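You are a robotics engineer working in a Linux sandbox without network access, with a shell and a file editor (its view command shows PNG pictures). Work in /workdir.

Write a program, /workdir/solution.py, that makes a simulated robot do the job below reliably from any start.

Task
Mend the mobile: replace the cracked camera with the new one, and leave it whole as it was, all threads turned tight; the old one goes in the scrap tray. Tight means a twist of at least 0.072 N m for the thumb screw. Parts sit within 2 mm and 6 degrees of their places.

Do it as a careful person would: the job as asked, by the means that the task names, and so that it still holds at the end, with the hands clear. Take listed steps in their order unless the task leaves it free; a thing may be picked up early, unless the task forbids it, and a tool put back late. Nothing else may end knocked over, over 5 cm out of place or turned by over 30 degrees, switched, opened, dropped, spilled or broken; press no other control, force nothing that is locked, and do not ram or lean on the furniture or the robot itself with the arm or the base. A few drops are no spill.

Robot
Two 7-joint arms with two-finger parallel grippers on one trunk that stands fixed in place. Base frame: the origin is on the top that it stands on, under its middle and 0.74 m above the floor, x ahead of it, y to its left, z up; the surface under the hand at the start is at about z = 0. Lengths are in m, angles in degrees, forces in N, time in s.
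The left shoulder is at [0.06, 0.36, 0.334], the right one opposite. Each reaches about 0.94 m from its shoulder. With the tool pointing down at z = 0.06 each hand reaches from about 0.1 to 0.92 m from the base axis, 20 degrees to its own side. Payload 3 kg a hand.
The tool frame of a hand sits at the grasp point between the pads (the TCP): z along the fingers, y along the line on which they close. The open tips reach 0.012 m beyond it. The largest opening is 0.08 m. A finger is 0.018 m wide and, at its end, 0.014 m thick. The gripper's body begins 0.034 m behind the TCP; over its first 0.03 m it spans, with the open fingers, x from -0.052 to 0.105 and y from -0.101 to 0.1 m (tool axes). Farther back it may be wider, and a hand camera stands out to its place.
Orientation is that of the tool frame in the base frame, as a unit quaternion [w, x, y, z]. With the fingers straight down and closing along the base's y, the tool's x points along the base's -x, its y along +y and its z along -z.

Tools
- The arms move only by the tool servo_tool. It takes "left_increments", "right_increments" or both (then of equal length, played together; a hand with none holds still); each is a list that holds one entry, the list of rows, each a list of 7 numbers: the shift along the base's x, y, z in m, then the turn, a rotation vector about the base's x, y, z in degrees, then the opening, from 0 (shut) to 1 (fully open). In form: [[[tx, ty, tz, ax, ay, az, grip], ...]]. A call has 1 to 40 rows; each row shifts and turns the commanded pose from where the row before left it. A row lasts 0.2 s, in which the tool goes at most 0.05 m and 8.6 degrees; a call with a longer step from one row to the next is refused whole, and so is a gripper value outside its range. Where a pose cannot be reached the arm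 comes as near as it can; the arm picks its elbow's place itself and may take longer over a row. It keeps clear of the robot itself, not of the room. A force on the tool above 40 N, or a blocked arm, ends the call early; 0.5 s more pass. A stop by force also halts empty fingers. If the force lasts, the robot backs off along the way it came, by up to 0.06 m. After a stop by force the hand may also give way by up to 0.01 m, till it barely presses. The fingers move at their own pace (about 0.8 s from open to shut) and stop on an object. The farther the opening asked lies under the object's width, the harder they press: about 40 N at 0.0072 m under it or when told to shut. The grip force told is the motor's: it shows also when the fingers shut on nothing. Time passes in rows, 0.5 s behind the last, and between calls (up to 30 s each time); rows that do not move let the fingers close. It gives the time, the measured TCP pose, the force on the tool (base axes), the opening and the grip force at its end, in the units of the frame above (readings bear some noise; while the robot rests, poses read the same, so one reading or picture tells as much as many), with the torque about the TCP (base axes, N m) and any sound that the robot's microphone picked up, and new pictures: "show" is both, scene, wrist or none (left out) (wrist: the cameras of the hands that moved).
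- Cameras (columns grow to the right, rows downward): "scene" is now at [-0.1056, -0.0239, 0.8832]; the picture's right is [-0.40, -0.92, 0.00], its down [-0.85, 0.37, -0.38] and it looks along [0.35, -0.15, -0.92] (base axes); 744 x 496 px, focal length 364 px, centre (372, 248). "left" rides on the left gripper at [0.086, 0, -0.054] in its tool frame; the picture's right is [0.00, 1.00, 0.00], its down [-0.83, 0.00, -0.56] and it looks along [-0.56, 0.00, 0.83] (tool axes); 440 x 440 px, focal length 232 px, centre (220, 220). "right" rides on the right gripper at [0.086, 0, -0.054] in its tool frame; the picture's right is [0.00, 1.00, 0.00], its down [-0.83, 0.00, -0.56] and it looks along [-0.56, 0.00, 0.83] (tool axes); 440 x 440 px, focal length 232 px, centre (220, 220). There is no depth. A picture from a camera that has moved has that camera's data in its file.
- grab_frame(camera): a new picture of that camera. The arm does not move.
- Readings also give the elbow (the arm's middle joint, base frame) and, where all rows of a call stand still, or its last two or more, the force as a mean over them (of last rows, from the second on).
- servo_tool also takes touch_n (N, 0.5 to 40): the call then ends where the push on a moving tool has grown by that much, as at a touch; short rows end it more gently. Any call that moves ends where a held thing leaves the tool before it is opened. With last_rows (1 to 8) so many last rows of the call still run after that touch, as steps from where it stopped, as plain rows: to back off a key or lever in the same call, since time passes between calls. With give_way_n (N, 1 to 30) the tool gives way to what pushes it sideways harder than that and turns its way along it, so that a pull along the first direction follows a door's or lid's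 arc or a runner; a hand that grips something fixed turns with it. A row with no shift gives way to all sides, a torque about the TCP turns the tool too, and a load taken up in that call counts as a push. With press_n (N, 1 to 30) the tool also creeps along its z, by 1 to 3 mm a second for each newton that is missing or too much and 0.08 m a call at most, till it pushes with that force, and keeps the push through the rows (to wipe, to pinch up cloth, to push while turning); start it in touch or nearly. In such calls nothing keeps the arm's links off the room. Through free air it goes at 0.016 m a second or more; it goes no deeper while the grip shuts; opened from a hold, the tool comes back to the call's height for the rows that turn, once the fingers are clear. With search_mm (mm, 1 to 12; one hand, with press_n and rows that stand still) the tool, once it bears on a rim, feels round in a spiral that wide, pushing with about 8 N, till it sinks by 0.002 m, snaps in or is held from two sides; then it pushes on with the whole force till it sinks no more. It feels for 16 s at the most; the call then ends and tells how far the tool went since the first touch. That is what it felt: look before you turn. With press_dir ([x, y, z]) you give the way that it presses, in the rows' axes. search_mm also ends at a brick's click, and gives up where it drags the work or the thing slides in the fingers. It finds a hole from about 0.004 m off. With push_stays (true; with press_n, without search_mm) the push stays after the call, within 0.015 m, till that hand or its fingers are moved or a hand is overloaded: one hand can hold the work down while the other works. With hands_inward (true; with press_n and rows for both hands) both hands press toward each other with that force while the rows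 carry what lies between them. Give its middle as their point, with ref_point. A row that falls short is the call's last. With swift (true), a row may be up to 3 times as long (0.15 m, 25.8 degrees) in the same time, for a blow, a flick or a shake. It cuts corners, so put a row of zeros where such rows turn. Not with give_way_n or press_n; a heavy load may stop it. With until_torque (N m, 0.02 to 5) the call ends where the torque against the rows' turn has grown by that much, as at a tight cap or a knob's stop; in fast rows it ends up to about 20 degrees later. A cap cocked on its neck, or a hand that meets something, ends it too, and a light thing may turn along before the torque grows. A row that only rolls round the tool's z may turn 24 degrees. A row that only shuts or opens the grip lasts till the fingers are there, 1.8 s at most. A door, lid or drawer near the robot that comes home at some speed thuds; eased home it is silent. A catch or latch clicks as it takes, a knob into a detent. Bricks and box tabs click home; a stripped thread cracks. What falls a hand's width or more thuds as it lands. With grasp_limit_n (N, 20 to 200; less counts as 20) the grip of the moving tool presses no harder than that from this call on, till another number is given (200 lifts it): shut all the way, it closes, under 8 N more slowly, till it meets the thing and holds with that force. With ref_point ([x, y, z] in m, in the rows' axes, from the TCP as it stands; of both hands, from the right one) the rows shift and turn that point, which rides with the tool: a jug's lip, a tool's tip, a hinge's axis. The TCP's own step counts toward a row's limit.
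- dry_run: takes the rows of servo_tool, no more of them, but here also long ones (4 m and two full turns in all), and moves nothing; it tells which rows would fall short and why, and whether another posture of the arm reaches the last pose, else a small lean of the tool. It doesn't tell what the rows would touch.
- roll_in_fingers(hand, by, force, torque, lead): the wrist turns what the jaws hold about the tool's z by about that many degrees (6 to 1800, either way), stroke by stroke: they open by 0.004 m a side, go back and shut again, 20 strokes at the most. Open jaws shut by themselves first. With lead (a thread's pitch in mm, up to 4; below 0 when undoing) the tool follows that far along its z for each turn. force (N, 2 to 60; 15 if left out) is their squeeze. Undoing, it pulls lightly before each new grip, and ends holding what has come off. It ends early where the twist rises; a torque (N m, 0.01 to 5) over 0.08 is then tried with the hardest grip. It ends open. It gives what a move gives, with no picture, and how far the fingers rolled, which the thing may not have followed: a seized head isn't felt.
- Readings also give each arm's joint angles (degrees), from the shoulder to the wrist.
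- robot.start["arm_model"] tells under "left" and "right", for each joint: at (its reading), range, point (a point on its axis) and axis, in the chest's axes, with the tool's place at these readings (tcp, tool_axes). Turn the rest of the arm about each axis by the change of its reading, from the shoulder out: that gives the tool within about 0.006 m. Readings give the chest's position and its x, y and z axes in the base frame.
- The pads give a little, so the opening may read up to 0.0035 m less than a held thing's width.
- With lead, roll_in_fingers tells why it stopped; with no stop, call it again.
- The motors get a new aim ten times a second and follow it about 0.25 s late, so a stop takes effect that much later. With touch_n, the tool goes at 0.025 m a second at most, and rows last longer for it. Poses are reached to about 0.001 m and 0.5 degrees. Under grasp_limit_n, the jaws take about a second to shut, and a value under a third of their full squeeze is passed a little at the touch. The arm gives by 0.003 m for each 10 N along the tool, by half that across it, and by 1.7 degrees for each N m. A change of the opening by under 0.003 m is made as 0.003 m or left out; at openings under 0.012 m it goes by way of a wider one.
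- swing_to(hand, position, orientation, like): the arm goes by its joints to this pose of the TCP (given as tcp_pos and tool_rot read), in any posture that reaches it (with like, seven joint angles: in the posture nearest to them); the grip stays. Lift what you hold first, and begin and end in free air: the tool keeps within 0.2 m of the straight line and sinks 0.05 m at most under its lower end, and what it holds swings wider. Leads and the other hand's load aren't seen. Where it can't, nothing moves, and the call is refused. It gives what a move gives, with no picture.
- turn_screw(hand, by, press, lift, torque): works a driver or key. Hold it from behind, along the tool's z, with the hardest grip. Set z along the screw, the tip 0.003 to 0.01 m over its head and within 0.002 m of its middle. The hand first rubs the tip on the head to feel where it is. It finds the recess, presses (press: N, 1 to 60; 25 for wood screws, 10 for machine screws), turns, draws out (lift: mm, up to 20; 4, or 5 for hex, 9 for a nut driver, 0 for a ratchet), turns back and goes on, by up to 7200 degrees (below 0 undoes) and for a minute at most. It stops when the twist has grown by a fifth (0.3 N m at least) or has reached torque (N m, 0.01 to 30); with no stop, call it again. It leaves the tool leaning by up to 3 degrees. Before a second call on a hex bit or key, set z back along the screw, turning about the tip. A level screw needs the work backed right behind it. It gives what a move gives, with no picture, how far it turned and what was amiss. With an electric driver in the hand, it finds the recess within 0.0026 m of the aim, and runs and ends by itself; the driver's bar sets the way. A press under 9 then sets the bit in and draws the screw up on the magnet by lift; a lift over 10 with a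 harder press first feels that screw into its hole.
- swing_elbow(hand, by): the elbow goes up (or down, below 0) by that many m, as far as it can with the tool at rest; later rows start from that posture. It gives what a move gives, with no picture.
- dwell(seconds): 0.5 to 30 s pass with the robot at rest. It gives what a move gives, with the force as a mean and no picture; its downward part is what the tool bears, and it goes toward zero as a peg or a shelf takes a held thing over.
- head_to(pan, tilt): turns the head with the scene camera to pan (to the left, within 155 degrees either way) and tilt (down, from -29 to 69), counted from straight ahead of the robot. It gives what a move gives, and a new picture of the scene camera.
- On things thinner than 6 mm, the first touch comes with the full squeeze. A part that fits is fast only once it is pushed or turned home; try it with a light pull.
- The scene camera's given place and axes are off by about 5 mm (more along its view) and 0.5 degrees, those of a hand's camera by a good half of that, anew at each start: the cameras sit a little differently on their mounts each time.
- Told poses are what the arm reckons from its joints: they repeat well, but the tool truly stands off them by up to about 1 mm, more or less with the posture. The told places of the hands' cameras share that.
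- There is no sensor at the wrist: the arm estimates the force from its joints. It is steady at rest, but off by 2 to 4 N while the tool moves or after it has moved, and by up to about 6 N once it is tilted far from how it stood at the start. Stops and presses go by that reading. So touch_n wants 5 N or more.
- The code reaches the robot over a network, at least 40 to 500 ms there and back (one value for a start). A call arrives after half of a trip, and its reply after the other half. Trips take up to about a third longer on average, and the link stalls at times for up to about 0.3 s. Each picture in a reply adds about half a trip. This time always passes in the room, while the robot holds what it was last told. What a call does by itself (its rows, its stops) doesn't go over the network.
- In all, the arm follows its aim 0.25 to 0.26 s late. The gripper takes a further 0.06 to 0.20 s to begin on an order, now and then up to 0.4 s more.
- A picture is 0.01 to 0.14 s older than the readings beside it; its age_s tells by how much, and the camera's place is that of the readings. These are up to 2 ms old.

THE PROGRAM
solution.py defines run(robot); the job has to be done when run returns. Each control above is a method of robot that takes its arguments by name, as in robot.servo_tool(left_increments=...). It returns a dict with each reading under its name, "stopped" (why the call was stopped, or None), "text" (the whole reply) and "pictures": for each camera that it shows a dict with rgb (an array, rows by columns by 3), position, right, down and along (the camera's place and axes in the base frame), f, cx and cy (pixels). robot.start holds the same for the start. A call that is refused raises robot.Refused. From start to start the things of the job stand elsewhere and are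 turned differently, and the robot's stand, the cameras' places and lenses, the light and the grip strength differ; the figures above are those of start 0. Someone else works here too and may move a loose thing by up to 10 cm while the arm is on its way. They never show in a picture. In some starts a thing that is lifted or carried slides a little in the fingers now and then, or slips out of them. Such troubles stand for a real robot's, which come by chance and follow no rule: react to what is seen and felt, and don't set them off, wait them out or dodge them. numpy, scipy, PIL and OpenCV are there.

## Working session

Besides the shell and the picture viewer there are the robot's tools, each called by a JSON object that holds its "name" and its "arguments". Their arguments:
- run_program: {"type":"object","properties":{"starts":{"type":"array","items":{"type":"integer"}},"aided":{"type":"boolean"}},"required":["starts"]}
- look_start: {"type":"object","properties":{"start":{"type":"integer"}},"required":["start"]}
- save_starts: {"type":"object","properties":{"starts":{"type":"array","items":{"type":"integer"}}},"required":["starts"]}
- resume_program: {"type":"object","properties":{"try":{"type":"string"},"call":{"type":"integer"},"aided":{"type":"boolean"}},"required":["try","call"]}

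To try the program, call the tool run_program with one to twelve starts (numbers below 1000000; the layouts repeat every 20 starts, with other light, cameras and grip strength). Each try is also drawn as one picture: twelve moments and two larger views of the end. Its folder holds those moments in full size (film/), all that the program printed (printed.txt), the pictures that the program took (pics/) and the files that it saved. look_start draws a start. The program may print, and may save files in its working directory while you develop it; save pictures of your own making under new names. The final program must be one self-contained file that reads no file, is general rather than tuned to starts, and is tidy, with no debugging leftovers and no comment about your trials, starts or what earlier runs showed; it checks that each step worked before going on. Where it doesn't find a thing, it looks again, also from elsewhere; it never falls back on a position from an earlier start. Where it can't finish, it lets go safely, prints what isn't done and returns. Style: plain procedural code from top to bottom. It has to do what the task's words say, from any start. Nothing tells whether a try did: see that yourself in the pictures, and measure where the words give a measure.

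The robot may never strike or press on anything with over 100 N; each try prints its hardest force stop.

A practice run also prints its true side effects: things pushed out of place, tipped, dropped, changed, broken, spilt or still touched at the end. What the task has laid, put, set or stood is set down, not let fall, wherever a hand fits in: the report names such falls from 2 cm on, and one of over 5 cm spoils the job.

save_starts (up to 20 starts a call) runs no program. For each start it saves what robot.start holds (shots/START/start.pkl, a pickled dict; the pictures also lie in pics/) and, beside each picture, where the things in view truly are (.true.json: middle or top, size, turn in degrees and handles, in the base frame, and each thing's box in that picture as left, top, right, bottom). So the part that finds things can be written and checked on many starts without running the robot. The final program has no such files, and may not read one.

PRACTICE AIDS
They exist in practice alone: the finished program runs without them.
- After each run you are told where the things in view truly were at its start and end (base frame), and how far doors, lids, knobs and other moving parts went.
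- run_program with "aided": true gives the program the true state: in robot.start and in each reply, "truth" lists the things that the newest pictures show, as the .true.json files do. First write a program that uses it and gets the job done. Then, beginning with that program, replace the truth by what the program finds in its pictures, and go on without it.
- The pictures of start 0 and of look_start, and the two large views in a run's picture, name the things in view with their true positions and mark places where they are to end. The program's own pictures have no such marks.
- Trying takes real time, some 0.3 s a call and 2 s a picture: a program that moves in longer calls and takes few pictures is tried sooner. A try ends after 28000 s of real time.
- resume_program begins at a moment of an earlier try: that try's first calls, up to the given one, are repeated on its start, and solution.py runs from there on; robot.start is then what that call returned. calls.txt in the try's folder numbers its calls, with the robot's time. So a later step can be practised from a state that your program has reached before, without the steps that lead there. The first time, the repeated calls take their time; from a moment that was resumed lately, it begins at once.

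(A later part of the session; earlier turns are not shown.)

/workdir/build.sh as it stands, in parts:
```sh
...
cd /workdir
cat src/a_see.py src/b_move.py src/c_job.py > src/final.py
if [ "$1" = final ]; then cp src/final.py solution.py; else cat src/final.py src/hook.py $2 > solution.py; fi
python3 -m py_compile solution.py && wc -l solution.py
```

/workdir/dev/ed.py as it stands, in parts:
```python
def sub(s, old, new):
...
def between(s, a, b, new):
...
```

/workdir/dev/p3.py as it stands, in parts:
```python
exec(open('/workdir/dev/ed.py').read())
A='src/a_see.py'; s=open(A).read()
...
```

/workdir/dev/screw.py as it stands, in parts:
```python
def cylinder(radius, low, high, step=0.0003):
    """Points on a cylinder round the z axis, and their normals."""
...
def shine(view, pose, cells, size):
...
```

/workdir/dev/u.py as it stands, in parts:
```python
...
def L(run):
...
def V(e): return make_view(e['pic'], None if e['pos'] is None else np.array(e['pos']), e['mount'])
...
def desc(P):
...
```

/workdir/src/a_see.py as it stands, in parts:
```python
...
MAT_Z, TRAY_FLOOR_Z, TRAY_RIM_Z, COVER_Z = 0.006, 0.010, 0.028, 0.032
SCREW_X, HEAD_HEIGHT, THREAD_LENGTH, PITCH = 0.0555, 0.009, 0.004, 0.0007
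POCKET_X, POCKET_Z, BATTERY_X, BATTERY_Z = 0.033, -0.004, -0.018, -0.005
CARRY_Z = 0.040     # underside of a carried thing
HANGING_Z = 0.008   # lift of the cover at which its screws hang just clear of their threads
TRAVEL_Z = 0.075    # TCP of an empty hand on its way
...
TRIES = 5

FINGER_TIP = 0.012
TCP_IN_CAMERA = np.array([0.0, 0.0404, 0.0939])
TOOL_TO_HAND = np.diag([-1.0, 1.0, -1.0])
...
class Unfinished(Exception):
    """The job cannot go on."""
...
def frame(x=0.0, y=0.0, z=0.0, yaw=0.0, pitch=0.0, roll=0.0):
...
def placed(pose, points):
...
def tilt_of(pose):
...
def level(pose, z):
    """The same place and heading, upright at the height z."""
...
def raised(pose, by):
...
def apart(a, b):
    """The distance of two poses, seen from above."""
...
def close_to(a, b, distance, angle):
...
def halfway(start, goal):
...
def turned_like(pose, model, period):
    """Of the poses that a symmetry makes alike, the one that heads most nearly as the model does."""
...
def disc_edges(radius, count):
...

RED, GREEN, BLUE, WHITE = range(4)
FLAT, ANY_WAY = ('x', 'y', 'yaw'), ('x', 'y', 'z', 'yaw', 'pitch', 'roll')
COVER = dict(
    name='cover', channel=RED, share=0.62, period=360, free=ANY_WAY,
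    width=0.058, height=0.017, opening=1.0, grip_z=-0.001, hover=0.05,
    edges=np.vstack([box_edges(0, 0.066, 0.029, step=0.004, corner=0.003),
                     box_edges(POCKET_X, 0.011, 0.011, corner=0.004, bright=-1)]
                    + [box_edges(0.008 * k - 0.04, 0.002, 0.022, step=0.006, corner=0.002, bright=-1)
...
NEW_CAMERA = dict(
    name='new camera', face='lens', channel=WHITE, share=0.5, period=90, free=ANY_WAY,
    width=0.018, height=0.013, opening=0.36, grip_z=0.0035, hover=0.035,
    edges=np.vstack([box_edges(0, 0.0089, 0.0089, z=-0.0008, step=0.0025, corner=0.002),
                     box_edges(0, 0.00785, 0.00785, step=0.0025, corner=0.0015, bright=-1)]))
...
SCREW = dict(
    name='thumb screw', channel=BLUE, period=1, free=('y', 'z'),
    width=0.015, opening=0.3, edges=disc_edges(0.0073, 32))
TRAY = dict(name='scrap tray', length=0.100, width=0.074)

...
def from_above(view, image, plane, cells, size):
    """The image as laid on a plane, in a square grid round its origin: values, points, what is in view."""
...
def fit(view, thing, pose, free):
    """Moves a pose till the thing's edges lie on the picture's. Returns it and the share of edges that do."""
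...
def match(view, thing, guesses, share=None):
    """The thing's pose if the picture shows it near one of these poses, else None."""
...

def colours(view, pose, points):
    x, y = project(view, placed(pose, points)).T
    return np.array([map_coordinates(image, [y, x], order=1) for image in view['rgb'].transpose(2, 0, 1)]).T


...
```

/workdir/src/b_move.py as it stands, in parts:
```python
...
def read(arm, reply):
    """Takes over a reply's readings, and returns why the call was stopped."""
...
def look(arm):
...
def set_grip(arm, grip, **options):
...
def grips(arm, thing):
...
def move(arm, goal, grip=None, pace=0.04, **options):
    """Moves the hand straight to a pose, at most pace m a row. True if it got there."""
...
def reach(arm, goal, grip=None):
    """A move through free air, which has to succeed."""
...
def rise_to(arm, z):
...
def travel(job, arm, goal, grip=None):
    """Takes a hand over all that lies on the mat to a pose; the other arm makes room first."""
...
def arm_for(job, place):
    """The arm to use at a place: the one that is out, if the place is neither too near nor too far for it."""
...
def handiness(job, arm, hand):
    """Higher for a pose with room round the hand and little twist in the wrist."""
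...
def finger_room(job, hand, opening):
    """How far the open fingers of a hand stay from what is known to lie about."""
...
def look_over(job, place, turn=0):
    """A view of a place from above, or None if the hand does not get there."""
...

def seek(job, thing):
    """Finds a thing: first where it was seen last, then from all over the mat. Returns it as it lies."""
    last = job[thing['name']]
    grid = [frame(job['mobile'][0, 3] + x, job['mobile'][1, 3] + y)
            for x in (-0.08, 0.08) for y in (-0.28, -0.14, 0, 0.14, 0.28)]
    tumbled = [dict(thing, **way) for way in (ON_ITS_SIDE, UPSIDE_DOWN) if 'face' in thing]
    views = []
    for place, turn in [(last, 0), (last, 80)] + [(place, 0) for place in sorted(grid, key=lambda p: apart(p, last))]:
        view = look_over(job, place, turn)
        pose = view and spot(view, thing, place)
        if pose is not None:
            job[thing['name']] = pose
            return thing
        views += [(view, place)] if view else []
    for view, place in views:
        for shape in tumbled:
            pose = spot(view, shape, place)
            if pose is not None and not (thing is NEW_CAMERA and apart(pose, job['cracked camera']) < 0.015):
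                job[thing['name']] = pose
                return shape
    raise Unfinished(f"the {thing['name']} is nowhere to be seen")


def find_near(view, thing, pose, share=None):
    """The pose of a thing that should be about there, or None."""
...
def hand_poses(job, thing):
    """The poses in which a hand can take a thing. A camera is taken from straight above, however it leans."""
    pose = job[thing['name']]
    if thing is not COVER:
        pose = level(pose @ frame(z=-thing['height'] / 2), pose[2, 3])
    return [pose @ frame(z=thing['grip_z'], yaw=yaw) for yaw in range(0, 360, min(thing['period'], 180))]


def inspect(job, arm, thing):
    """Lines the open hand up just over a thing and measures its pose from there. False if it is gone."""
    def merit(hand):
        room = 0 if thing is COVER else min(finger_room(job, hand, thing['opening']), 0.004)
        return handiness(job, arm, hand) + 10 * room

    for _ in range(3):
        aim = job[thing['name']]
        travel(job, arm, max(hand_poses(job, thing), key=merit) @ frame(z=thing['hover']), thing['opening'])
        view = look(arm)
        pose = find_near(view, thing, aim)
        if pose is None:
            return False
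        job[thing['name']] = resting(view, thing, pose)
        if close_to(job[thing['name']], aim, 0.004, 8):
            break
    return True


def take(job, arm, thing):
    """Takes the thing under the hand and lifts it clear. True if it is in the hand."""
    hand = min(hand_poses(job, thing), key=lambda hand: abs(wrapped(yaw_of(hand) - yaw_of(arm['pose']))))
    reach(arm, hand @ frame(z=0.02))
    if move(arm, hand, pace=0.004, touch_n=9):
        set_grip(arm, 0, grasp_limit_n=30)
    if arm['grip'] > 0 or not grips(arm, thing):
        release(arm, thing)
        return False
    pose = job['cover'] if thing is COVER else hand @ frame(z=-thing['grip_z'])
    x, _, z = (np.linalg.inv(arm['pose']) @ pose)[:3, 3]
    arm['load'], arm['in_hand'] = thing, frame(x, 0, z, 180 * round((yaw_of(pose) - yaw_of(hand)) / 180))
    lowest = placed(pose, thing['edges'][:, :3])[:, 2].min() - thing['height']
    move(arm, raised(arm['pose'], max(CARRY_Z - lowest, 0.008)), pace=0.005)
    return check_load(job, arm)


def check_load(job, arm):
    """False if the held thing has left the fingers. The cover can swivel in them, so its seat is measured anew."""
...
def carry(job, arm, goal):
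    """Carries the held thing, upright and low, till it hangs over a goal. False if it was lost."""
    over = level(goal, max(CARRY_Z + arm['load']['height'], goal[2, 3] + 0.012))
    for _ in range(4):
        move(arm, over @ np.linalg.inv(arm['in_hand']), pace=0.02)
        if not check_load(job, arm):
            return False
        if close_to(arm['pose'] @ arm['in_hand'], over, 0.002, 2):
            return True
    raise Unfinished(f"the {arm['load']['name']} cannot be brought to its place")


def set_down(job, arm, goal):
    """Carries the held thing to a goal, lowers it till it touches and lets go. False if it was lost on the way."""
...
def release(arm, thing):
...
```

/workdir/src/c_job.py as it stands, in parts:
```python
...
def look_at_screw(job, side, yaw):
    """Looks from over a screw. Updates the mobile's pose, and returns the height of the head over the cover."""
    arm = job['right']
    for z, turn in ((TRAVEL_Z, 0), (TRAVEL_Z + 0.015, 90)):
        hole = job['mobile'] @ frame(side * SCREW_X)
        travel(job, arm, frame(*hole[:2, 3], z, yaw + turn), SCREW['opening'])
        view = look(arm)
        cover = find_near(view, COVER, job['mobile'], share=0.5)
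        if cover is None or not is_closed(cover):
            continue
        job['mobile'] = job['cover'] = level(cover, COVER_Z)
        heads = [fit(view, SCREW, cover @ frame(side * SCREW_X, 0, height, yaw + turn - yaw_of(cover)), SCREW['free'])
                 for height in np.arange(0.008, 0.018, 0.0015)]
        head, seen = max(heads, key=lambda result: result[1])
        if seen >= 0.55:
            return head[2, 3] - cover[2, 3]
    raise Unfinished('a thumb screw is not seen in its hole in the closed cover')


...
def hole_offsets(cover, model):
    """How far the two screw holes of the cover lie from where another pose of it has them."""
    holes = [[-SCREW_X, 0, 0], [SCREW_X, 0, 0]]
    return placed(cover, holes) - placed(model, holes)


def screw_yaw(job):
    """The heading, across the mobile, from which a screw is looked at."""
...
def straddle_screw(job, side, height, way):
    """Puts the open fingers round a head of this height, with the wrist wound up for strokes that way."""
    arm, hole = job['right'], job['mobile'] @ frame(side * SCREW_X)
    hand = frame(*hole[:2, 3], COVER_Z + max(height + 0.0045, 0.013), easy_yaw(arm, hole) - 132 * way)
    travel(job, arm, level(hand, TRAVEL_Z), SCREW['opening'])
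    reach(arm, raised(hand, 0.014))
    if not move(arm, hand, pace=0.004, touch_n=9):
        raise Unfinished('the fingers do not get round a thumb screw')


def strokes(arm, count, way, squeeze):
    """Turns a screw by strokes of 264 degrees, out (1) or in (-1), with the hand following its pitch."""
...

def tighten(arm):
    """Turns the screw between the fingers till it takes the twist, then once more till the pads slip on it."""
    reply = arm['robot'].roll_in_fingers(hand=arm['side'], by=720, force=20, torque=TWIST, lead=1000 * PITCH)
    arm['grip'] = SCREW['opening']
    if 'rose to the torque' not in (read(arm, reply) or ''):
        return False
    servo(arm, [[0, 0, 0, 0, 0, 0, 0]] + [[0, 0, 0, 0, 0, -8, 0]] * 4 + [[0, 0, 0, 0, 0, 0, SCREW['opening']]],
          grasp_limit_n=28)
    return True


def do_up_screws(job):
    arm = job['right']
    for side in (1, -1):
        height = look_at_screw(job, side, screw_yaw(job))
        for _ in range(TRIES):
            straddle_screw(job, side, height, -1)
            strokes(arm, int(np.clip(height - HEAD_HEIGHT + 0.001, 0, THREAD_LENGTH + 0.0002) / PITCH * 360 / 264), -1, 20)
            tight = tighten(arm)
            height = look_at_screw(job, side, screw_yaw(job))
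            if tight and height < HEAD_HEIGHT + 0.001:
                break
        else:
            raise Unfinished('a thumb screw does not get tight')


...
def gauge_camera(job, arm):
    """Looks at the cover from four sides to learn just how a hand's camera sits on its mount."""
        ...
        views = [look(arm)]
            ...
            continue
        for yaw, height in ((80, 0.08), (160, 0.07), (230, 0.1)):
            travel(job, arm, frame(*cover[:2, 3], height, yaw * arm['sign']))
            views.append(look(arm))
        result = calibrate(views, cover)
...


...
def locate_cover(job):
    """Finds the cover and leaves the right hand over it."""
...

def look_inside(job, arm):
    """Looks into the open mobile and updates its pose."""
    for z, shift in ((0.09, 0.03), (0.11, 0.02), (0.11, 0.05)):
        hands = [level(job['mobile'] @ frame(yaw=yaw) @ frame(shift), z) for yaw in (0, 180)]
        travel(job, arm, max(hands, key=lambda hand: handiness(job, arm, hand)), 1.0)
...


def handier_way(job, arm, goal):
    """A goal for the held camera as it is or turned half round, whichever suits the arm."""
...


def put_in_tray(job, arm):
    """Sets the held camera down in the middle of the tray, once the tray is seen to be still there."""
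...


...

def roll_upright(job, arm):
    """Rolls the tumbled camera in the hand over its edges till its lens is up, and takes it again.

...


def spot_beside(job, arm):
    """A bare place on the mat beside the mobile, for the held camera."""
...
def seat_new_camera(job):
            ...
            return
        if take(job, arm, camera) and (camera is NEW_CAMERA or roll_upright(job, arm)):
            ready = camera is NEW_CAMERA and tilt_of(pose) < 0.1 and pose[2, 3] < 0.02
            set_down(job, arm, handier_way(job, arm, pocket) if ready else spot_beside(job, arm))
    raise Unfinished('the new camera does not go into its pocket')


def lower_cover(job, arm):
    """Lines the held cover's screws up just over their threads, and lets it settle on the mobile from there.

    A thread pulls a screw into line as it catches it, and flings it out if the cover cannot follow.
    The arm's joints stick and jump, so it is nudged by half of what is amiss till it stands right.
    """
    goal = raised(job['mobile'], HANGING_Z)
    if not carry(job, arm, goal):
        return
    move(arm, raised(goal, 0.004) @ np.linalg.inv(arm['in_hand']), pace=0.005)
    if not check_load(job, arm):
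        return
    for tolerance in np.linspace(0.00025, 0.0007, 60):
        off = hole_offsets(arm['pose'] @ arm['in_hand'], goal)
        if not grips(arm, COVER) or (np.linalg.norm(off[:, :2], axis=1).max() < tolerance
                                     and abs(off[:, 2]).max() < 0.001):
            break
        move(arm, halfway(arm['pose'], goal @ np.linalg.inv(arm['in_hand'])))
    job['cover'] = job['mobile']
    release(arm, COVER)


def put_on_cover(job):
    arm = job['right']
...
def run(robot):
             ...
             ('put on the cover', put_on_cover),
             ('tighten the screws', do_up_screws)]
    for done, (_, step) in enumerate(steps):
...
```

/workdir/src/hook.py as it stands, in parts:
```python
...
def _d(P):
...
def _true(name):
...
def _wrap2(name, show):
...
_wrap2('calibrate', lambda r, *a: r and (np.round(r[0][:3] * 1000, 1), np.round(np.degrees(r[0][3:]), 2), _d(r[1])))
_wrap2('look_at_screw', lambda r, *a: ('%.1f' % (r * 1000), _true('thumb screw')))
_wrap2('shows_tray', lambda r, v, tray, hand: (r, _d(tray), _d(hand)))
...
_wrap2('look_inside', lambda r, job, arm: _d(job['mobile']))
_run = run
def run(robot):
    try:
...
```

View /workdir/dev/m.png

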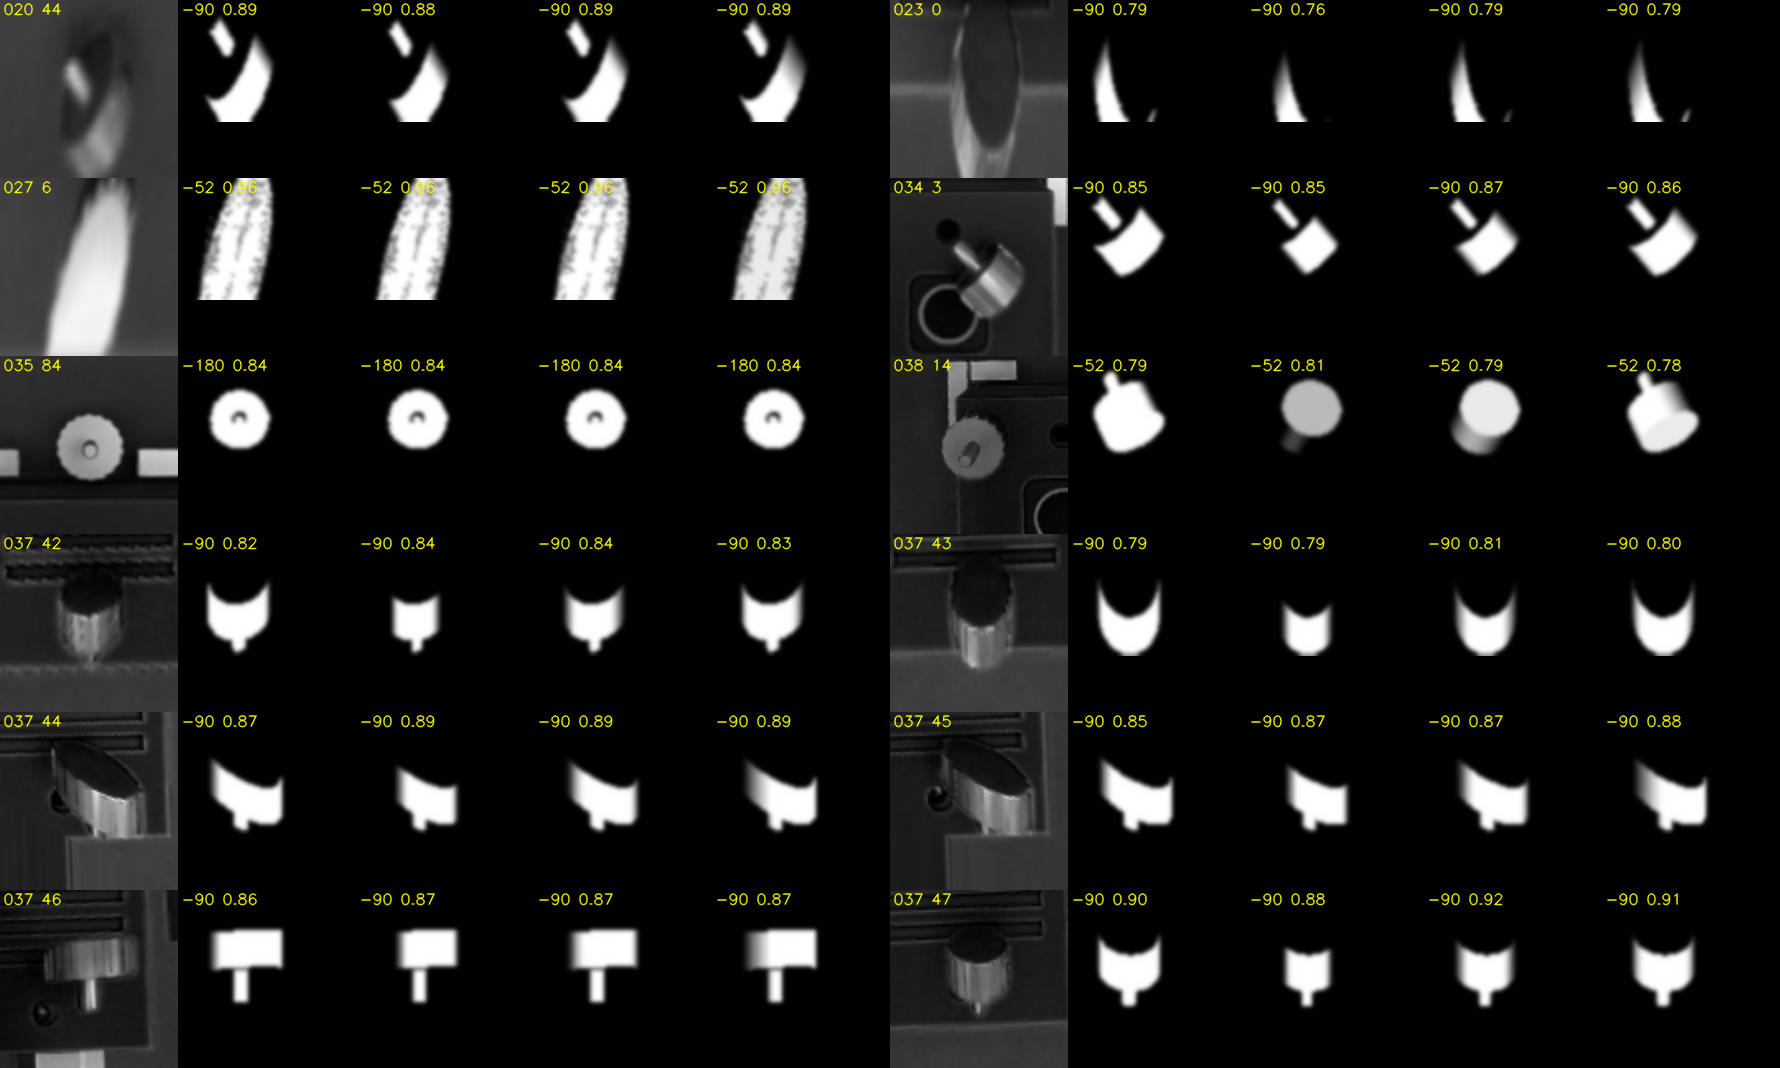

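```bash
cd /workdir && python3 -c "import cv2; print(cv2.__version__)"; for r in 036_start25 036_start38 036_start14 037_start7; do echo $r; grep -v "^ *[0-9.]*   #" runs/$r/trace.txt | grep -E "calibrate|look_inside \[|release cover|inspect<locate_cover<(put_on|take_off)|find_near look_at" | cut -c1-150; done
```

```text
4.12.0
036_start25
  28.8 = calibrate (array([-1.4,  0.5, -2.1]), array([-0.  ,  0.37, -0.44]), '[295.0 30.2 32.0 | -89.6 0.0 0.0]')
  55.7 = calibrate (array([ 0.6, -1.1,  2.4]), array([-0.15, -0.17,  0.36]), '[294.5 30.8 32.0 | -89.9 0.0 0.0]')
  64.3 v9 find_near look_at_screw<undo_screws cover [294.4 30.7 31.8 | -89.9 0.1 0.0] 0.92 true [([0.295, 0.03], 0.032, -90.0, 0)]
 133.4 v11 find_near look_at_screw<undo_screws cover [293.9 31.3 32.1 | -89.6 0.1 0.1] 0.92 true [([0.294, 0.031], 0.032, -90.0, 0)]
 213.5 v15 find_near inspect<locate_cover<take_off_cover cover [293.7 31.4 32.2 | -89.9 0.1 -0.0] 0.97 true [([0.294, 0.031], 0.032, -90.0, 0)]
 235.7 = release cover at [294.0 202.0 23.2 | -89.4 -0.1 -0.0]
 244.5 v19 find_near inspect<locate_cover<take_off_cover cover [293.9 201.0 23.1 | -89.4 0.0 -0.0] 0.99 true [([0.295, 0.2], 0.023, -89.0, 0)]
 300.9 = look_inside [294.0 30.5 32.0 | -89.6 0.0 0.0]
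 328.9 = look_inside [294.0 30.6 32.0 | -89.6 0.0 0.0]
 341.4 = look_inside [293.8 31.5 32.0 | -89.9 0.0 0.0]
 348.2 v34 find_near inspect<locate_cover<put_on_cover cover [293.8 201.0 23.2 | -89.4 0.1 0.1] 0.98 true [([0.295, 0.2], 0.023, -89.0, 0)]
 375.8 = release cover at [293.8 31.3 40.6 | -89.9 0.2 -0.0]
 384.3 v39 find_near inspect<locate_cover<put_on_cover cover [294.0 31.1 32.1 | -89.9 0.1 0.1] 0.94 true [([0.294, 0.03], 0.032, -90.0, 0)]
 389.4 v40 find_near look_at_screw<do_up_screws cover [293.7 30.9 32.0 | -89.9 0.1 0.1] 0.92 true [([0.294, 0.03], 0.032, -90.0, 0)]
 479.1 v41 find_near look_at_screw<do_up_screws cover [294.0 30.9 32.0 | -90.6 0.1 0.1] 0.92 true [([0.295, 0.031], 0.032, -91.0, 0)]
 482.8 v42 find_near look_at_screw<do_up_screws cover [293.8 31.1 32.0 | -90.6 0.2 0.1] 0.91 true [([0.295, 0.031], 0.032, -91.0, 0)]
 566.3 v43 find_near look_at_screw<do_up_screws cover [293.7 31.0 31.9 | -90.6 0.2 0.1] 0.91 true [([0.295, 0.03], 0.032, -91.0, 0)]
036_start38
  28.4 = calibrate (array([ 2.7, -0.8,  2.8]), array([0.18, 0.1 , 0.11]), '[294.9 30.1 32.0 | -90.1 0.0 0.0]')
  56.3 = calibrate (array([2.9, 2.7, 2.5]), array([0.18, 0.06, 0.31]), '[294.8 30.4 32.0 | -90.1 0.0 0.0]')
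  65.1 v9 find_near look_at_screw<undo_screws cover [294.7 30.1 32.3 | -90.1 0.1 -0.2] 0.91 true [([0.295, 0.03], 0.032, -90.0, 0)]
 135.9 v11 find_near look_at_screw<undo_screws cover [294.9 30.5 32.3 | -89.5 0.1 -0.1] 0.92 true [([0.295, 0.03], 0.032, -89.0, 0)]
 218.6 v15 find_near inspect<locate_cover<take_off_cover cover [294.8 30.8 32.3 | -89.9 -0.1 -0.0] 0.95 true [([0.295, 0.03], 0.032, -90.0, 0)]
 242.6 = release cover at [295.3 201.3 23.2 | -89.5 0.1 0.1]
 251.9 v19 find_near inspect<locate_cover<take_off_cover cover [295.0 201.3 23.1 | -89.5 -0.1 0.0] 0.98 true [([0.295, 0.201], 0.023, -89.0, 0)]
 315.7 = look_inside [294.8 31.1 32.0 | -89.4 0.0 0.0]
 344.9 = look_inside [294.8 30.9 32.0 | -89.5 0.0 0.0]
 352.5 = look_inside [294.9 30.9 32.0 | -89.5 0.0 0.0]
 359.8 v34 find_near inspect<locate_cover<put_on_cover cover [295.2 201.0 23.5 | -89.5 -0.1 0.1] 0.98 true [([0.295, 0.201], 0.023, -89.0, 0)]
 395.7 = release cover at [294.9 30.8 39.7 | -89.6 -0.1 -0.0]
 405.4 v39 find_near inspect<locate_cover<put_on_cover cover [295.1 30.8 32.5 | -89.6 -0.2 -0.1] 0.95 true [([0.295, 0.03], 0.032, -89.0, 0)]
 410.9 v40 find_near look_at_screw<do_up_screws cover [294.9 31.0 32.5 | -89.6 0.0 -0.1] 0.92 true [([0.295, 0.03], 0.032, -89.0, 0)]
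 503.1 v41 find_near look_at_screw<do_up_screws cover [295.6 31.0 32.3 | -90.7 0.0 -0.1] 0.93 true [([0.296, 0.031], 0.032, -91.0, 0)]
 506.9 v42 find_near look_at_screw<do_up_screws cover [295.4 30.8 32.3 | -90.6 0.1 -0.2] 0.91 true [([0.296, 0.031], 0.032, -91.0, 0)]
 606.4 v43 find_near look_at_screw<do_up_screws cover [295.0 30.4 32.1 | -90.7 0.1 -0.1] 0.92 true [([0.295, 0.03], 0.032, -91.0, 0)]
036_start14
  29.3 = calibrate (array([ 0.6, -5.2,  0.2]), array([ 0.03,  0.16, -0.07]), '[295.1 30.3 32.0 | -89.9 0.0 0.0]')
  57.6 = calibrate (array([0.3, 2.2, 1.3]), array([ 0.14, -0.24,  0.03]), '[295.6 30.2 32.0 | -90.3 0.0 0.0]')
  66.5 v9 find_near look_at_screw<undo_screws cover [295.0 30.3 32.0 | -90.2 0.2 0.1] 0.92 true [([0.295, 0.03], 0.032, -90.0, 0)]
 137.2 v11 find_near look_at_screw<undo_screws cover [295.9 30.3 32.2 | -90.0 0.1 -0.1] 0.91 true [([0.295, 0.03], 0.032, -90.0, 0)]
 220.8 v15 find_near inspect<locate_cover<take_off_cover cover [295.5 30.0 32.4 | -90.3 -0.0 0.0] 0.94 true [([0.295, 0.03], 0.032, -90.0, 0)]
 244.8 = release cover at [295.8 200.1 23.2 | -90.2 0.1 -0.0]
 255.2 v19 find_near inspect<locate_cover<take_off_cover cover [295.8 200.3 23.2 | -90.2 -0.0 0.1] 0.98 true [([0.295, 0.2], 0.023, -90.0, 0)]
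 312.0 = look_inside [294.9 30.6 32.0 | -89.9 0.0 0.0]
 344.1 = look_inside [294.7 30.5 32.0 | -90.1 0.0 0.0]
 357.3 = look_inside [295.2 30.7 32.0 | -90.4 0.0 0.0]
 365.6 v35 find_near inspect<locate_cover<put_on_cover cover [296.0 200.3 23.3 | -90.2 -0.0 0.1] 0.98 true [([0.295, 0.2], 0.023, -90.0, 0)]
 406.0 = release cover at [295.1 30.6 40.2 | -90.3 -0.0 0.1]
 415.1 v40 find_near inspect<locate_cover<put_on_cover cover [295.4 30.4 32.2 | -90.6 -0.0 0.1] 0.94 true [([0.295, 0.03], 0.032, -90.0, 0)]
 420.6 v41 find_near look_at_screw<do_up_screws cover [295.2 30.7 32.2 | -90.6 0.0 0.0] 0.92 true [([0.295, 0.03], 0.032, -90.0, 0)]
 512.4 v42 find_near look_at_screw<do_up_screws cover [295.9 30.4 32.2 | -91.1 0.0 -0.1] 0.92 true [([0.295, 0.03], 0.032, -91.0, 0)]
 516.2 v43 find_near look_at_screw<do_up_screws cover [295.3 30.5 32.1 | -91.1 0.1 -0.1] 0.91 true [([0.295, 0.03], 0.032, -91.0, 0)]
 609.3 v44 find_near look_at_screw<do_up_screws cover [295.5 30.8 32.0 | -91.1 0.1 -0.1] 0.90 true [([0.295, 0.03], 0.032, -91.0, 0)]
037_start7
  27.0 = calibrate (array([ 0.9, -2.5,  1.1]), array([-0.02,  0.13,  0.57]), '[294.5 -19.8 32.0 | -89.8 0.0 0.0]')
  51.7 = calibrate (array([ 0.5, -2.1,  0.2]), array([ 0.11, -0.73,  0.7 ]), '[294.7 -20.1 32.0 | -90.9 0.0 0.0]')
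  60.1 v9 find_near look_at_screw<undo_screws cover [294.0 -20.2 32.2 | -90.9 -0.0 -0.1] 0.93 true [([0.295, -0.02], 0.032, -90.0, 0)]
 127.6 v11 find_near look_at_screw<undo_screws cover [295.9 -20.5 32.0 | -90.5 -0.1 -0.2] 0.91 true [([0.295, -0.02], 0.032, -90.0, 0)]
 205.5 v15 find_near inspect<locate_cover<take_off_cover cover [294.8 -20.8 32.2 | -90.7 -0.1 0.3] 0.96 true [([0.295, -0.021], 0.032, -90.0, 0)]
 227.8 = release cover at [295.2 149.4 22.9 | -90.2 0.0 0.3]
 235.6 v19 find_near inspect<locate_cover<take_off_cover cover [295.3 149.6 23.1 | -90.3 -0.1 0.1] 0.98 true [([0.296, 0.15], 0.023, -89.0, 0)]
 285.5 = look_inside [294.1 -20.7 32.0 | -90.0 0.0 0.0]
 312.6 = look_inside [294.2 -20.7 32.0 | -90.1 0.0 0.0]
 326.5 = look_inside [293.9 -20.6 32.0 | -91.2 0.0 0.0]
 333.9 v37 find_near inspect<locate_cover<put_on_cover cover [295.4 149.4 23.1 | -90.4 -0.1 0.1] 0.98 true [([0.296, 0.15], 0.023, -89.0, 0)]
 361.6 = release cover at [294.1 -20.6 39.6 | -91.1 -0.2 0.1]
 370.2 v43 find_near inspect<locate_cover<put_on_cover cover [294.3 -20.1 32.0 | -91.3 -0.1 -0.0] 0.97 true [([0.295, -0.02], 0.032, -90.0, 0)]
 375.0 v44 find_near look_at_screw<do_up_screws cover [295.3 -20.0 32.1 | -91.3 -0.2 -0.1] 0.92 true [([0.295, -0.02], 0.032, -90.0, 0)]
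 469.7 v45 find_near look_at_screw<do_up_screws cover [295.6 -20.4 32.1 | -92.0 -0.2 -0.1] 0.92 true [([0.295, -0.02], 0.032, -91.0, 0)]
 473.2 v46 find_near look_at_screw<do_up_screws cover [293.9 -20.1 32.1 | -91.9 -0.1 -0.1] 0.91 true [([0.295, -0.02], 0.032, -91.0, 0)]
 478.4 v47 find_near look_at_screw<do_up_screws cover [294.0 -20.3 32.2 | -91.9 -0.1 -0.0] 0.87 true [([0.295, -0.02], 0.032, -91.0, 0)]
```

```bash
cd /workdir && rm -rf src_v037 && cp -r src src_v037 && python3 - <<'E'
exec(open('dev/ed.py').read())
s=open('src/a_see.py').read()
s=sub(s,"SCREW_X, HEAD_HEIGHT, THREAD_LENGTH, PITCH = 0.0555, 0.009, 0.004, 0.0007\n",
"SCREW_X, HEAD_HEIGHT, SCREW_LENGTH, THREAD_LENGTH, PITCH = 0.0555, 0.009, 0.017, 0.004, 0.0007\n")
s=sub(s,"FINGER_TIP = 0.012\n","FINGER_TIP, FINGER_WIDTH = 0.012, 0.018\n")
s=sub(s,'''RED, GREEN, BLUE, WHITE = range(4)
''','''def cylinder(radius, low, high, step=0.0004):
    """Points on a cylinder round the z axis, with their normals."""
    rows = []
    for angle in np.arange(0, 2 * np.pi, step / radius):
        x, y = np.cos(angle), np.sin(angle)
        rows += [[radius * x, radius * y, z, x, y, 0] for z in np.arange(low, high, step)]
        rows += [[r * x, r * y, z, 0, 0, up] for r in np.arange(0, radius, step) for z, up in ((low, -1), (high, 1))]
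    return np.array(rows)


RED, GREEN, BLUE, WHITE = range(4)
''')
s=sub(s,'''    width=0.015, opening=0.3, edges=disc_edges(0.0073, 32))
''','''    width=0.015, opening=0.3, hover=0.035, edges=disc_edges(0.0073, 32))
SCREW_SURFACE = np.vstack([cylinder(0.0074, -0.0045, 0.0045), cylinder(0.0015, -0.0125, -0.0045)])
# A loose screw rests on its tip and rim, on its rim, or on its head. Its x points the way of its tip.
LOOSE_SCREWS = [dict(SCREW, opening=0.36, pitch=pitch, height=height, grip_z=0.0135 - height, period=period)
                for pitch, height, period in ((-52, 0.0174, 360), (-90, 0.015, 360), (-180, HEAD_HEIGHT, 10))]
''')
s=sub(s,'''def colours(view, pose, points):
''','''def shine(view, middle, cells, size):
    """How a screw looks on the level plane through the middle of its head: its upward faces shine."""
    points, normals = SCREW_SURFACE[:, :3] @ middle[:3, :3].T, SCREW_SURFACE[:, 3:] @ middle[:3, :3].T
    ray = view['eye'] - middle[:3, 3]
    front = np.flatnonzero(normals @ ray > 0)
    front = front[np.argsort(points[front] @ ray)]
    i, j = np.round((points[front, :2] - points[front, 2:] * ray[:2] / ray[2]) / size).astype(int).clip(-cells, cells).T
    image = np.zeros((2 * cells + 1, 2 * cells + 1), np.float32)
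    image[j + cells, i + cells] = np.clip(2 * normals[front, 2], 0, 1)
    return cv2.GaussianBlur(image, (0, 0), 1)


def glints(view, plane, count):
    """The places on a plane where something small and white shows."""
    flat, points, inside = from_above(view, np.sqrt(view['rgb'][..., WHITE]), plane, 60, 0.002)
    contrast = inside * (cv2.GaussianBlur(flat, (0, 0), 2) - cv2.dilate(cv2.erode(flat, np.ones((11, 11))), None))
    for _ in range(count):
        j, i = np.unravel_index(contrast.argmax(), contrast.shape)
        cv2.circle(contrast, (int(i), int(j)), 6, -1, -1)
        yield points[j, i]


def spot_screw(views, around, other):
    """A loose screw that all these views show on the mat or on the closed cover, as it lies, and its pose; or None."""
    size, cells, slack = 0.0005, 28, 20
    images = [np.sqrt(view['rgb'][..., WHITE]) for view in views]
    best, found = 0.7, None
    for floor in (MAT_Z, COVER_Z):
        for x, y, _ in glints(views[0], level(around, floor + 0.011), 8):
            for screw in LOOSE_SCREWS:
                plane = frame(x, y, floor + screw['height'] / 2)
                flats = [from_above(view, image, plane, cells + slack, size)[0] for view, image in zip(views, images)]
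                for yaw in range(0, screw['period'], 10):
                    looks = [shine(view, plane @ frame(yaw=yaw, pitch=screw['pitch']), cells, size) for view in views]
                    scores = [cv2.matchTemplate(*pair, cv2.TM_CCOEFF_NORMED) for pair in zip(flats, looks)]
                    _, score, _, at = cv2.minMaxLoc(np.mean(scores, axis=0))
                    pose = plane @ frame(*size * (np.array(at) - slack), screw['height'] / 2, yaw)
                    if score > best and apart(pose, other) > 0.01:
                        best, found = score, (screw, pose)
    return found


def colours(view, pose, points):
''')
open('src/a_see.py','w').write(s)

s=open('src/b_move.py').read()
s=between(s,'def seek(job, thing):','    tumbled = ','''def search_grid(job, last):
    """Places all over the mat, the nearest to where a thing was seen last first."""
    grid = [frame(job['mobile'][0, 3] + x, job['mobile'][1, 3] + y)
            for x in (-0.08, 0.08) for y in (-0.28, -0.14, 0, 0.14, 0.28)]
    return sorted(grid, key=lambda place: apart(place, last))


def seek(job, thing):
    """Finds a thing: first where it was seen last, then from all over the mat. Returns it as it lies."""
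    last = job[thing['name']]
''')
s=sub(s,"[(place, 0) for place in sorted(grid, key=lambda p: apart(p, last))]","[(place, 0) for place in search_grid(job, last)]")
s=between(s,'def inspect(job, arm, thing):','        view = look(arm)\n        pose = find_near(view, thing, aim)','''def hover(job, arm, thing):
    """Takes the open hand just over a thing, turned so that it has the most room to take it."""
    def merit(hand):
        room = 0 if thing is COVER else min(finger_room(job, hand, thing['opening']), 0.004)
        return handiness(job, arm, hand) + 10 * room

    travel(job, arm, max(hand_poses(job, thing), key=merit) @ frame(z=thing['hover']), thing['opening'])


def inspect(job, arm, thing):
    """Lines the open hand up just over a thing and measures its pose from there. False if it is gone."""
    for _ in range(3):
        aim = job[thing['name']]
        hover(job, arm, thing)
''')
s=sub(s,"    pose = job['cover'] if thing is COVER else hand @ frame(z=-thing['grip_z'])\n",
        "    pose = job[thing['name']] if thing['period'] == 360 else hand @ frame(z=-thing['grip_z'])\n")
s=sub(s,"goal[2, 3] + 0.012))","goal[2, 3] + 0.017))")
s=sub(s,"A camera is taken from straight above, however it leans.","A small one is taken from straight above, however it leans.")
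s+='''

def line_up(arm, goal, marks):
    """Brings these marks of the held thing right over their places at a goal.

    The arm's joints stick and jump, so it is nudged by half of what is amiss till it stands right.
    """
    for tolerance in np.linspace(0.00025, 0.0007, 60):
        off = placed(arm['pose'] @ arm['in_hand'], marks) - placed(goal, marks)
        lined_up = np.linalg.norm(off[:, :2], axis=1).max() < tolerance and abs(off[:, 2]).max() < 0.001
        if lined_up or not grips(arm, arm['load']):
            return
        move(arm, halfway(arm['pose'], goal @ np.linalg.inv(arm['in_hand'])))


def fingertips_on(spot, lean):
    """The pose of a hand that leans toward a spot's x by this angle and just touches the ground there."""
    return spot @ frame(z=FINGER_WIDTH / 2 * abs(np.sin(np.radians(lean))), pitch=lean) @ frame(z=FINGER_TIP)


def take_leaning(job, arm, thing, spot, lean):
    """Grips the small thing that rests on a spot with the fingertips of a leaning hand."""
    hand = fingertips_on(spot @ frame(0.002), lean)
    travel(job, arm, level(spot, TRAVEL_Z), thing['opening'])
    reach(arm, raised(hand, 0.025))
    move(arm, hand, pace=0.003, touch_n=7)
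    set_grip(arm, 0, grasp_limit_n=30)
    arm['load'] = thing


def let_go_leaning(arm, hand):
    """Lowers a leaning hand to a pose or till it touches, opens it and sets it upright again."""
    move(arm, hand, pace=0.0015, touch_n=7)
    release(arm, arm['load'])
    reach(arm, level(arm['pose'], TRAVEL_Z + 0.02))


def roll_over(job, arm, thing, spot, back):
    """Rolls a small thing over its edge toward a spot's x, taking it with the hand leaning so far back."""
    take_leaning(job, arm, thing, spot, -back)
    hand = fingertips_on(spot, 44)
    reach(arm, raised(arm['pose'], 0.012))
    reach(arm, raised(hand, 0.012))
    let_go_leaning(arm, hand)
'''
open('src/b_move.py','w').write(s)

s=open('src/c_job.py').read()
s=sub(s,'''    """Looks from over a screw. Updates the mobile's pose, and returns the height of the head over the cover."""
    arm = job['right']
''','''    """Looks from over a screw's hole. Updates the mobile's pose; returns the head's height over the cover, or None."""
    arm, closed = job['right'], False
''')
s=sub(s,'''        job['mobile'] = job['cover'] = level(cover, COVER_Z)
        heads =''','''        job['mobile'] = job['cover'] = level(cover, COVER_Z)
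        closed = True
        heads =''')
s=sub(s,'''    raise Unfinished('a thumb screw is not seen in its hole in the closed cover')
''','''    if not closed:
        raise Unfinished('the cover is not seen closed on the mobile')
    return None
''')
s=sub(s,'''    holes = [[-SCREW_X, 0, 0], [SCREW_X, 0, 0]]
    return placed(cover, holes) - placed(model, holes)
''','''    return placed(cover, HOLES) - placed(model, HOLES)
''')
s=sub(s,'''    arm, hole = job['right'], job['mobile'] @ frame(side * SCREW_X)
    hand = frame(*hole[:2, 3], COVER_Z + max(''','''    if height is None:
        raise Unfinished('a thumb screw is not seen in its hole')
    arm, hole = job['right'], job['mobile'] @ frame(side * SCREW_X)
    hand = frame(*hole[:2, 3], COVER_Z + max(''')
s=sub(s,'''def tighten(arm):
''','''def seek_screw(job, side):
    """Finds the screw that is missing from a hole, from two sides and at last from right above. Returns it as it lies."""
    other, last = job['mobile'] @ frame(-side * SCREW_X), job['thumb screw']
    for place in [last] + search_grid(job, last):
        for _ in range(2):
            views = [look_over(job, place, turn) for turn in (0, 80)]
            found = all(views) and spot_screw(views, place, other)
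            if not found:
                break
            screw, job['thumb screw'] = found
            if apart(job['thumb screw'], place) < 0.025:
                return screw
            place = job['thumb screw']
    raise Unfinished('a thumb screw has left its hole and is not seen on the cover or on the mat')


def lay_out_screw(job, screw, stage):
    """Carries a loose screw to the stage, and heads it as nearly that way as the wrist allows."""
    arm = arm_for(job, job['thumb screw'])
    hover(job, arm, screw)
    if take(job, arm, screw):
        rise_to(arm, TRAVEL_Z - 0.01)
        goal = raised(stage, screw['height'])
        yaw = max(range(-180, 180, 15), key=lambda yaw: -0.001 * abs(yaw)
                  + handiness(job, arm, goal @ frame(yaw=yaw) @ np.linalg.inv(arm['in_hand'])))
        set_down(job, arm, goal @ frame(yaw=yaw))


def stand_in_hole(job, arm, screw, spot, side):
    """Takes a screw whose tip points at its hole, turns it upright with the hand and puts it in."""
    take_leaning(job, arm, screw, spot, -32)
    x, _, z = (np.linalg.inv(arm['pose']) @ raised(spot, screw['height'] / 2))[:3, 3]
    lean = Rotation.from_matrix(arm['pose'][:3, :3]).as_euler('ZYX', degrees=True)[1]
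    arm['in_hand'] = frame(x, 0, z, pitch=screw['pitch'] - lean) @ frame(z=HEAD_HEIGHT / 2)
    heading = turned_like(job['mobile'], spot, 180)
    reach(arm, raised(arm['pose'], 0.015))
    reach(arm, heading @ frame(SCREW_X, 0, SCREW_LENGTH + 0.006) @ np.linalg.inv(arm['in_hand']))
    view = look(arm)
    cover = find_near(view, COVER, job['mobile'], share=0.5)
    head = match(view, dict(SCREW, free=('x', 'y')), [arm['pose'] @ arm['in_hand']], share=0.5)
    if cover is not None and head is not None:
        heading, arm['in_hand'] = turned_like(cover, spot, 180), np.linalg.inv(arm['pose']) @ head
    line_up(arm, level(heading @ frame(SCREW_X), COVER_Z + SCREW_LENGTH + 0.003), [[0, 0, -SCREW_LENGTH]])
    let_go_leaning(arm, raised(arm['pose'], -0.0065))


def put_back_screws(job):
    """Puts a screw that has jumped out back in its hole. It is turned upright on the cover, by the farther arm."""
    for side in (-1, 1):
        job['thumb screw'] = job['mobile'] @ frame(side * SCREW_X)
        arm = job['right' if job['thumb screw'][1, 3] > job['mobile'][1, 3] else 'left']
        for _ in range(2 * TRIES):
            if look_at_screw(job, side, screw_yaw(job)) is not None:
                break
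            screw = seek_screw(job, side)
            stage = job['mobile'] @ frame(yaw=90 - 90 * side)
            spot = turned_like(raised(job['thumb screw'], -screw['height']), stage, screw['period'])
            if not close_to(spot, stage, 0.008, 20):
                lay_out_screw(job, screw, stage)
            elif screw['pitch'] == -180:
                roll_over(job, arm, screw, spot, 32)
            else:
                stand_in_hole(job, arm, screw, spot, side)
        else:
            raise Unfinished('a thumb screw does not get back into its hole')


def tighten(arm):
''')
s=sub(s,"def stand_in_hole(job, arm, screw, spot, side):","def stand_in_hole(job, arm, screw, spot):")
s=sub(s,"stand_in_hole(job, arm, screw, spot, side)","stand_in_hole(job, arm, screw, spot)")
s=sub(s,'''            strokes(arm, int(np.clip(height - HEAD_HEIGHT + 0.001, 0, THREAD_LENGTH + 0.0002) / PITCH * 360 / 264), -1, 20)
''','''            depth = np.clip(height - HEAD_HEIGHT + 0.001, 0, THREAD_LENGTH + 0.0002)
            strokes(arm, int(depth / PITCH * 360 / 264), -1, 20)
''')
s=sub(s,"            if tight and height < HEAD_HEIGHT + 0.001:","            if tight and height is not None and height < HEAD_HEIGHT + 0.001:")
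s=sub(s,'''        for yaw, height in ((80, 0.08), (160, 0.07), (230, 0.1)):
            travel(job, arm, frame(*cover[:2, 3], height, yaw * arm['sign']))
''','''        for yaw, height, shift in ((80, 0.08, -0.015), (160, 0.07, 0.04), (230, 0.1, 0.02)):
            travel(job, arm, frame(*cover[:2, 3], height, yaw * arm['sign']) @ frame(shift))
''')
s=between(s,'def look_inside(job, arm):','        hands = [level','''def look_inside(job, arm, first=(0.09, 0.03)):
    """Looks into the open mobile, first with the hand at this height and shift, and updates its pose."""
    for z, shift in (first, (0.11, 0.02), (0.11, 0.05)):
''')
s=between(s,'def roll_upright(job, arm):','def spot_beside','''def roll_camera(job, arm):
    """Rolls the tumbled camera in the hand over one edge: on the battery, where a leaning hand is above all else."""
    camera = arm['load']
    stage = turned_like(job['mobile'] @ frame(BATTERY_X, 0, BATTERY_Z), frame(yaw=90 * arm['sign']), 180)
    if set_down(job, arm, raised(stage, camera['height'])):
        roll_over(job, arm, camera, stage, 24)


''')
s=sub(s,'''        if take(job, arm, camera) and (camera is NEW_CAMERA or roll_upright(job, arm)):
            ready = camera is NEW_CAMERA and tilt_of(pose) < 0.1 and pose[2, 3] < 0.02
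            set_down(job, arm, handier_way(job, arm, pocket) if ready else spot_beside(job, arm))
''','''        if not take(job, arm, camera):
            continue
        if camera is not NEW_CAMERA:
            roll_camera(job, arm)
        elif tilt_of(pose) < 0.1 and pose[2, 3] < 0.02:
            set_down(job, arm, max(pocket, pocket @ frame(yaw=180), key=lambda goal: handiness(job, arm, goal)))
        else:
            set_down(job, arm, spot_beside(job, arm))
''')
s=between(s,'def handier_way','def put_in_tray','')
s=between(s,'def lower_cover(job, arm):','def put_on_cover','''def lower_cover(job, arm):
    """Lines the held cover's screws up just over their threads, and lets it settle on the mobile from there.

    A thread pulls a screw into line as it catches it, and flings it out if the cover cannot follow.
    The screws have play in their holes, so what is lined up lies halfway between screws and holes.
    """
    goal = raised(job['mobile'], HANGING_Z)
    if not carry(job, arm, goal):
        return
    move(arm, raised(goal, 0.004) @ np.linalg.inv(arm['in_hand']), pace=0.005)
    if not check_load(job, arm):
        return
    view, cover = look(arm), arm['pose'] @ arm['in_hand']
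    heads = [fit(view, SCREW, cover @ frame(x, 0, HEAD_HEIGHT), ('x', 'y')) for x, _, _ in HOLES]
    a, b = [(seen > 0.4) * np.clip((np.linalg.inv(cover) @ head)[1, 3], -0.001, 0.001) / 2 for head, seen in heads]
    arm['in_hand'] = arm['in_hand'] @ frame(y=(a + b) / 2, yaw=np.degrees((b - a) / (2 * SCREW_X)))
    line_up(arm, goal, HOLES)
    job['cover'] = job['mobile']
    release(arm, COVER)


''')
s=sub(s,'''        look_inside(job, arm)
        locate_cover(job)
        if take(job, arm, COVER):
            lower_cover''','''        look_inside(job, arm, (COVER_Z + HANGING_Z + 0.005, 0))
        locate_cover(job)
        if take(job, arm, COVER):
            lower_cover''')
s=sub(s,'''             ('tighten the screws', do_up_screws)]''','''             ('have both screws in their holes', put_back_screws),
             ('tighten the screws', do_up_screws)]''')
open('src/c_job.py','w').write(s)
s=open('src/a_see.py').read()
s=sub(s,"POCKET_X, POCKET_Z,","HOLES = [[-SCREW_X, 0, 0], [SCREW_X, 0, 0]]\nPOCKET_X, POCKET_Z,")
open('src/a_see.py','w').write(s)
s=open('src/hook.py').read()
s=sub(s,"('%.1f' % (r * 1000), _true('thumb screw'))","(r and '%.1f' % (r * 1000), _true('thumb screw'))")
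s=sub(s,"_run = run\n","""_wrap2('spot_screw', lambda r, views, *a: ([v['n'] for v in views], r and (r[0]['pitch'], _d(r[1])), _true('thumb screw')))
_wrap2('line_up', lambda r, arm, goal, marks: (_d(goal), _d(arm['pose'] @ arm['in_hand']), _d(arm['in_hand'])))
_wrap2('take_leaning', lambda r, job, arm, thing, spot, lean: (_d(spot), _d(arm['pose']), arm['width']))
_run = run
""")
open('src/hook.py','w').write(s)
E
./build.sh && python3 - <<'E'
exec(open('/workdir/dev/u.py').read())
import time
Lg=L('037_start7')
for pair in ((42,43),(42,44),(46,47),(45,46),(45,47)):
    t=time.time()
    r=spot_screw([V(Lg[i]) for i in pair],frame(0.295,0.035),frame(0.295,-0.076))
    print(pair,r and (r[0]['pitch'],desc(r[1])),time.time()-t)
for pair in ((14,15),(9,11),(36,37),(27,28)):
    r=spot_screw([V(Lg[i]) for i in pair],frame(0.295,0.0),frame(0.295,-0.076))
    print(pair,r and (r[0]['pitch'],desc(r[1])))
E
```

```text
1299 solution.py
(42, 43) (-90, array([379. , 101.5,  21. ,  20. ,   0. ,   0. ])) 3.082932710647583
(42, 44) (-90, array([384. ,  94.5,  21. ,  90. ,   0. ,   0. ])) 3.722330093383789
(46, 47) None 3.719557285308838
(45, 46) (-52, array([391. , -23. ,  23.4,   0. ,   0. ,   0. ])) 3.4429640769958496
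(45, 47) (-90, array([379., 101.,  21.,  10.,   0.,   0.])) 3.7491793632507324
(14, 15) None
(9, 11) (-52, array([393. , -22. ,  23.4,   0. ,   0. ,   0. ]))
(36, 37) (-180, array([296.5,  91.5,  41. ,   0. ,   0. ,   0. ]))
(27, 28) None
```

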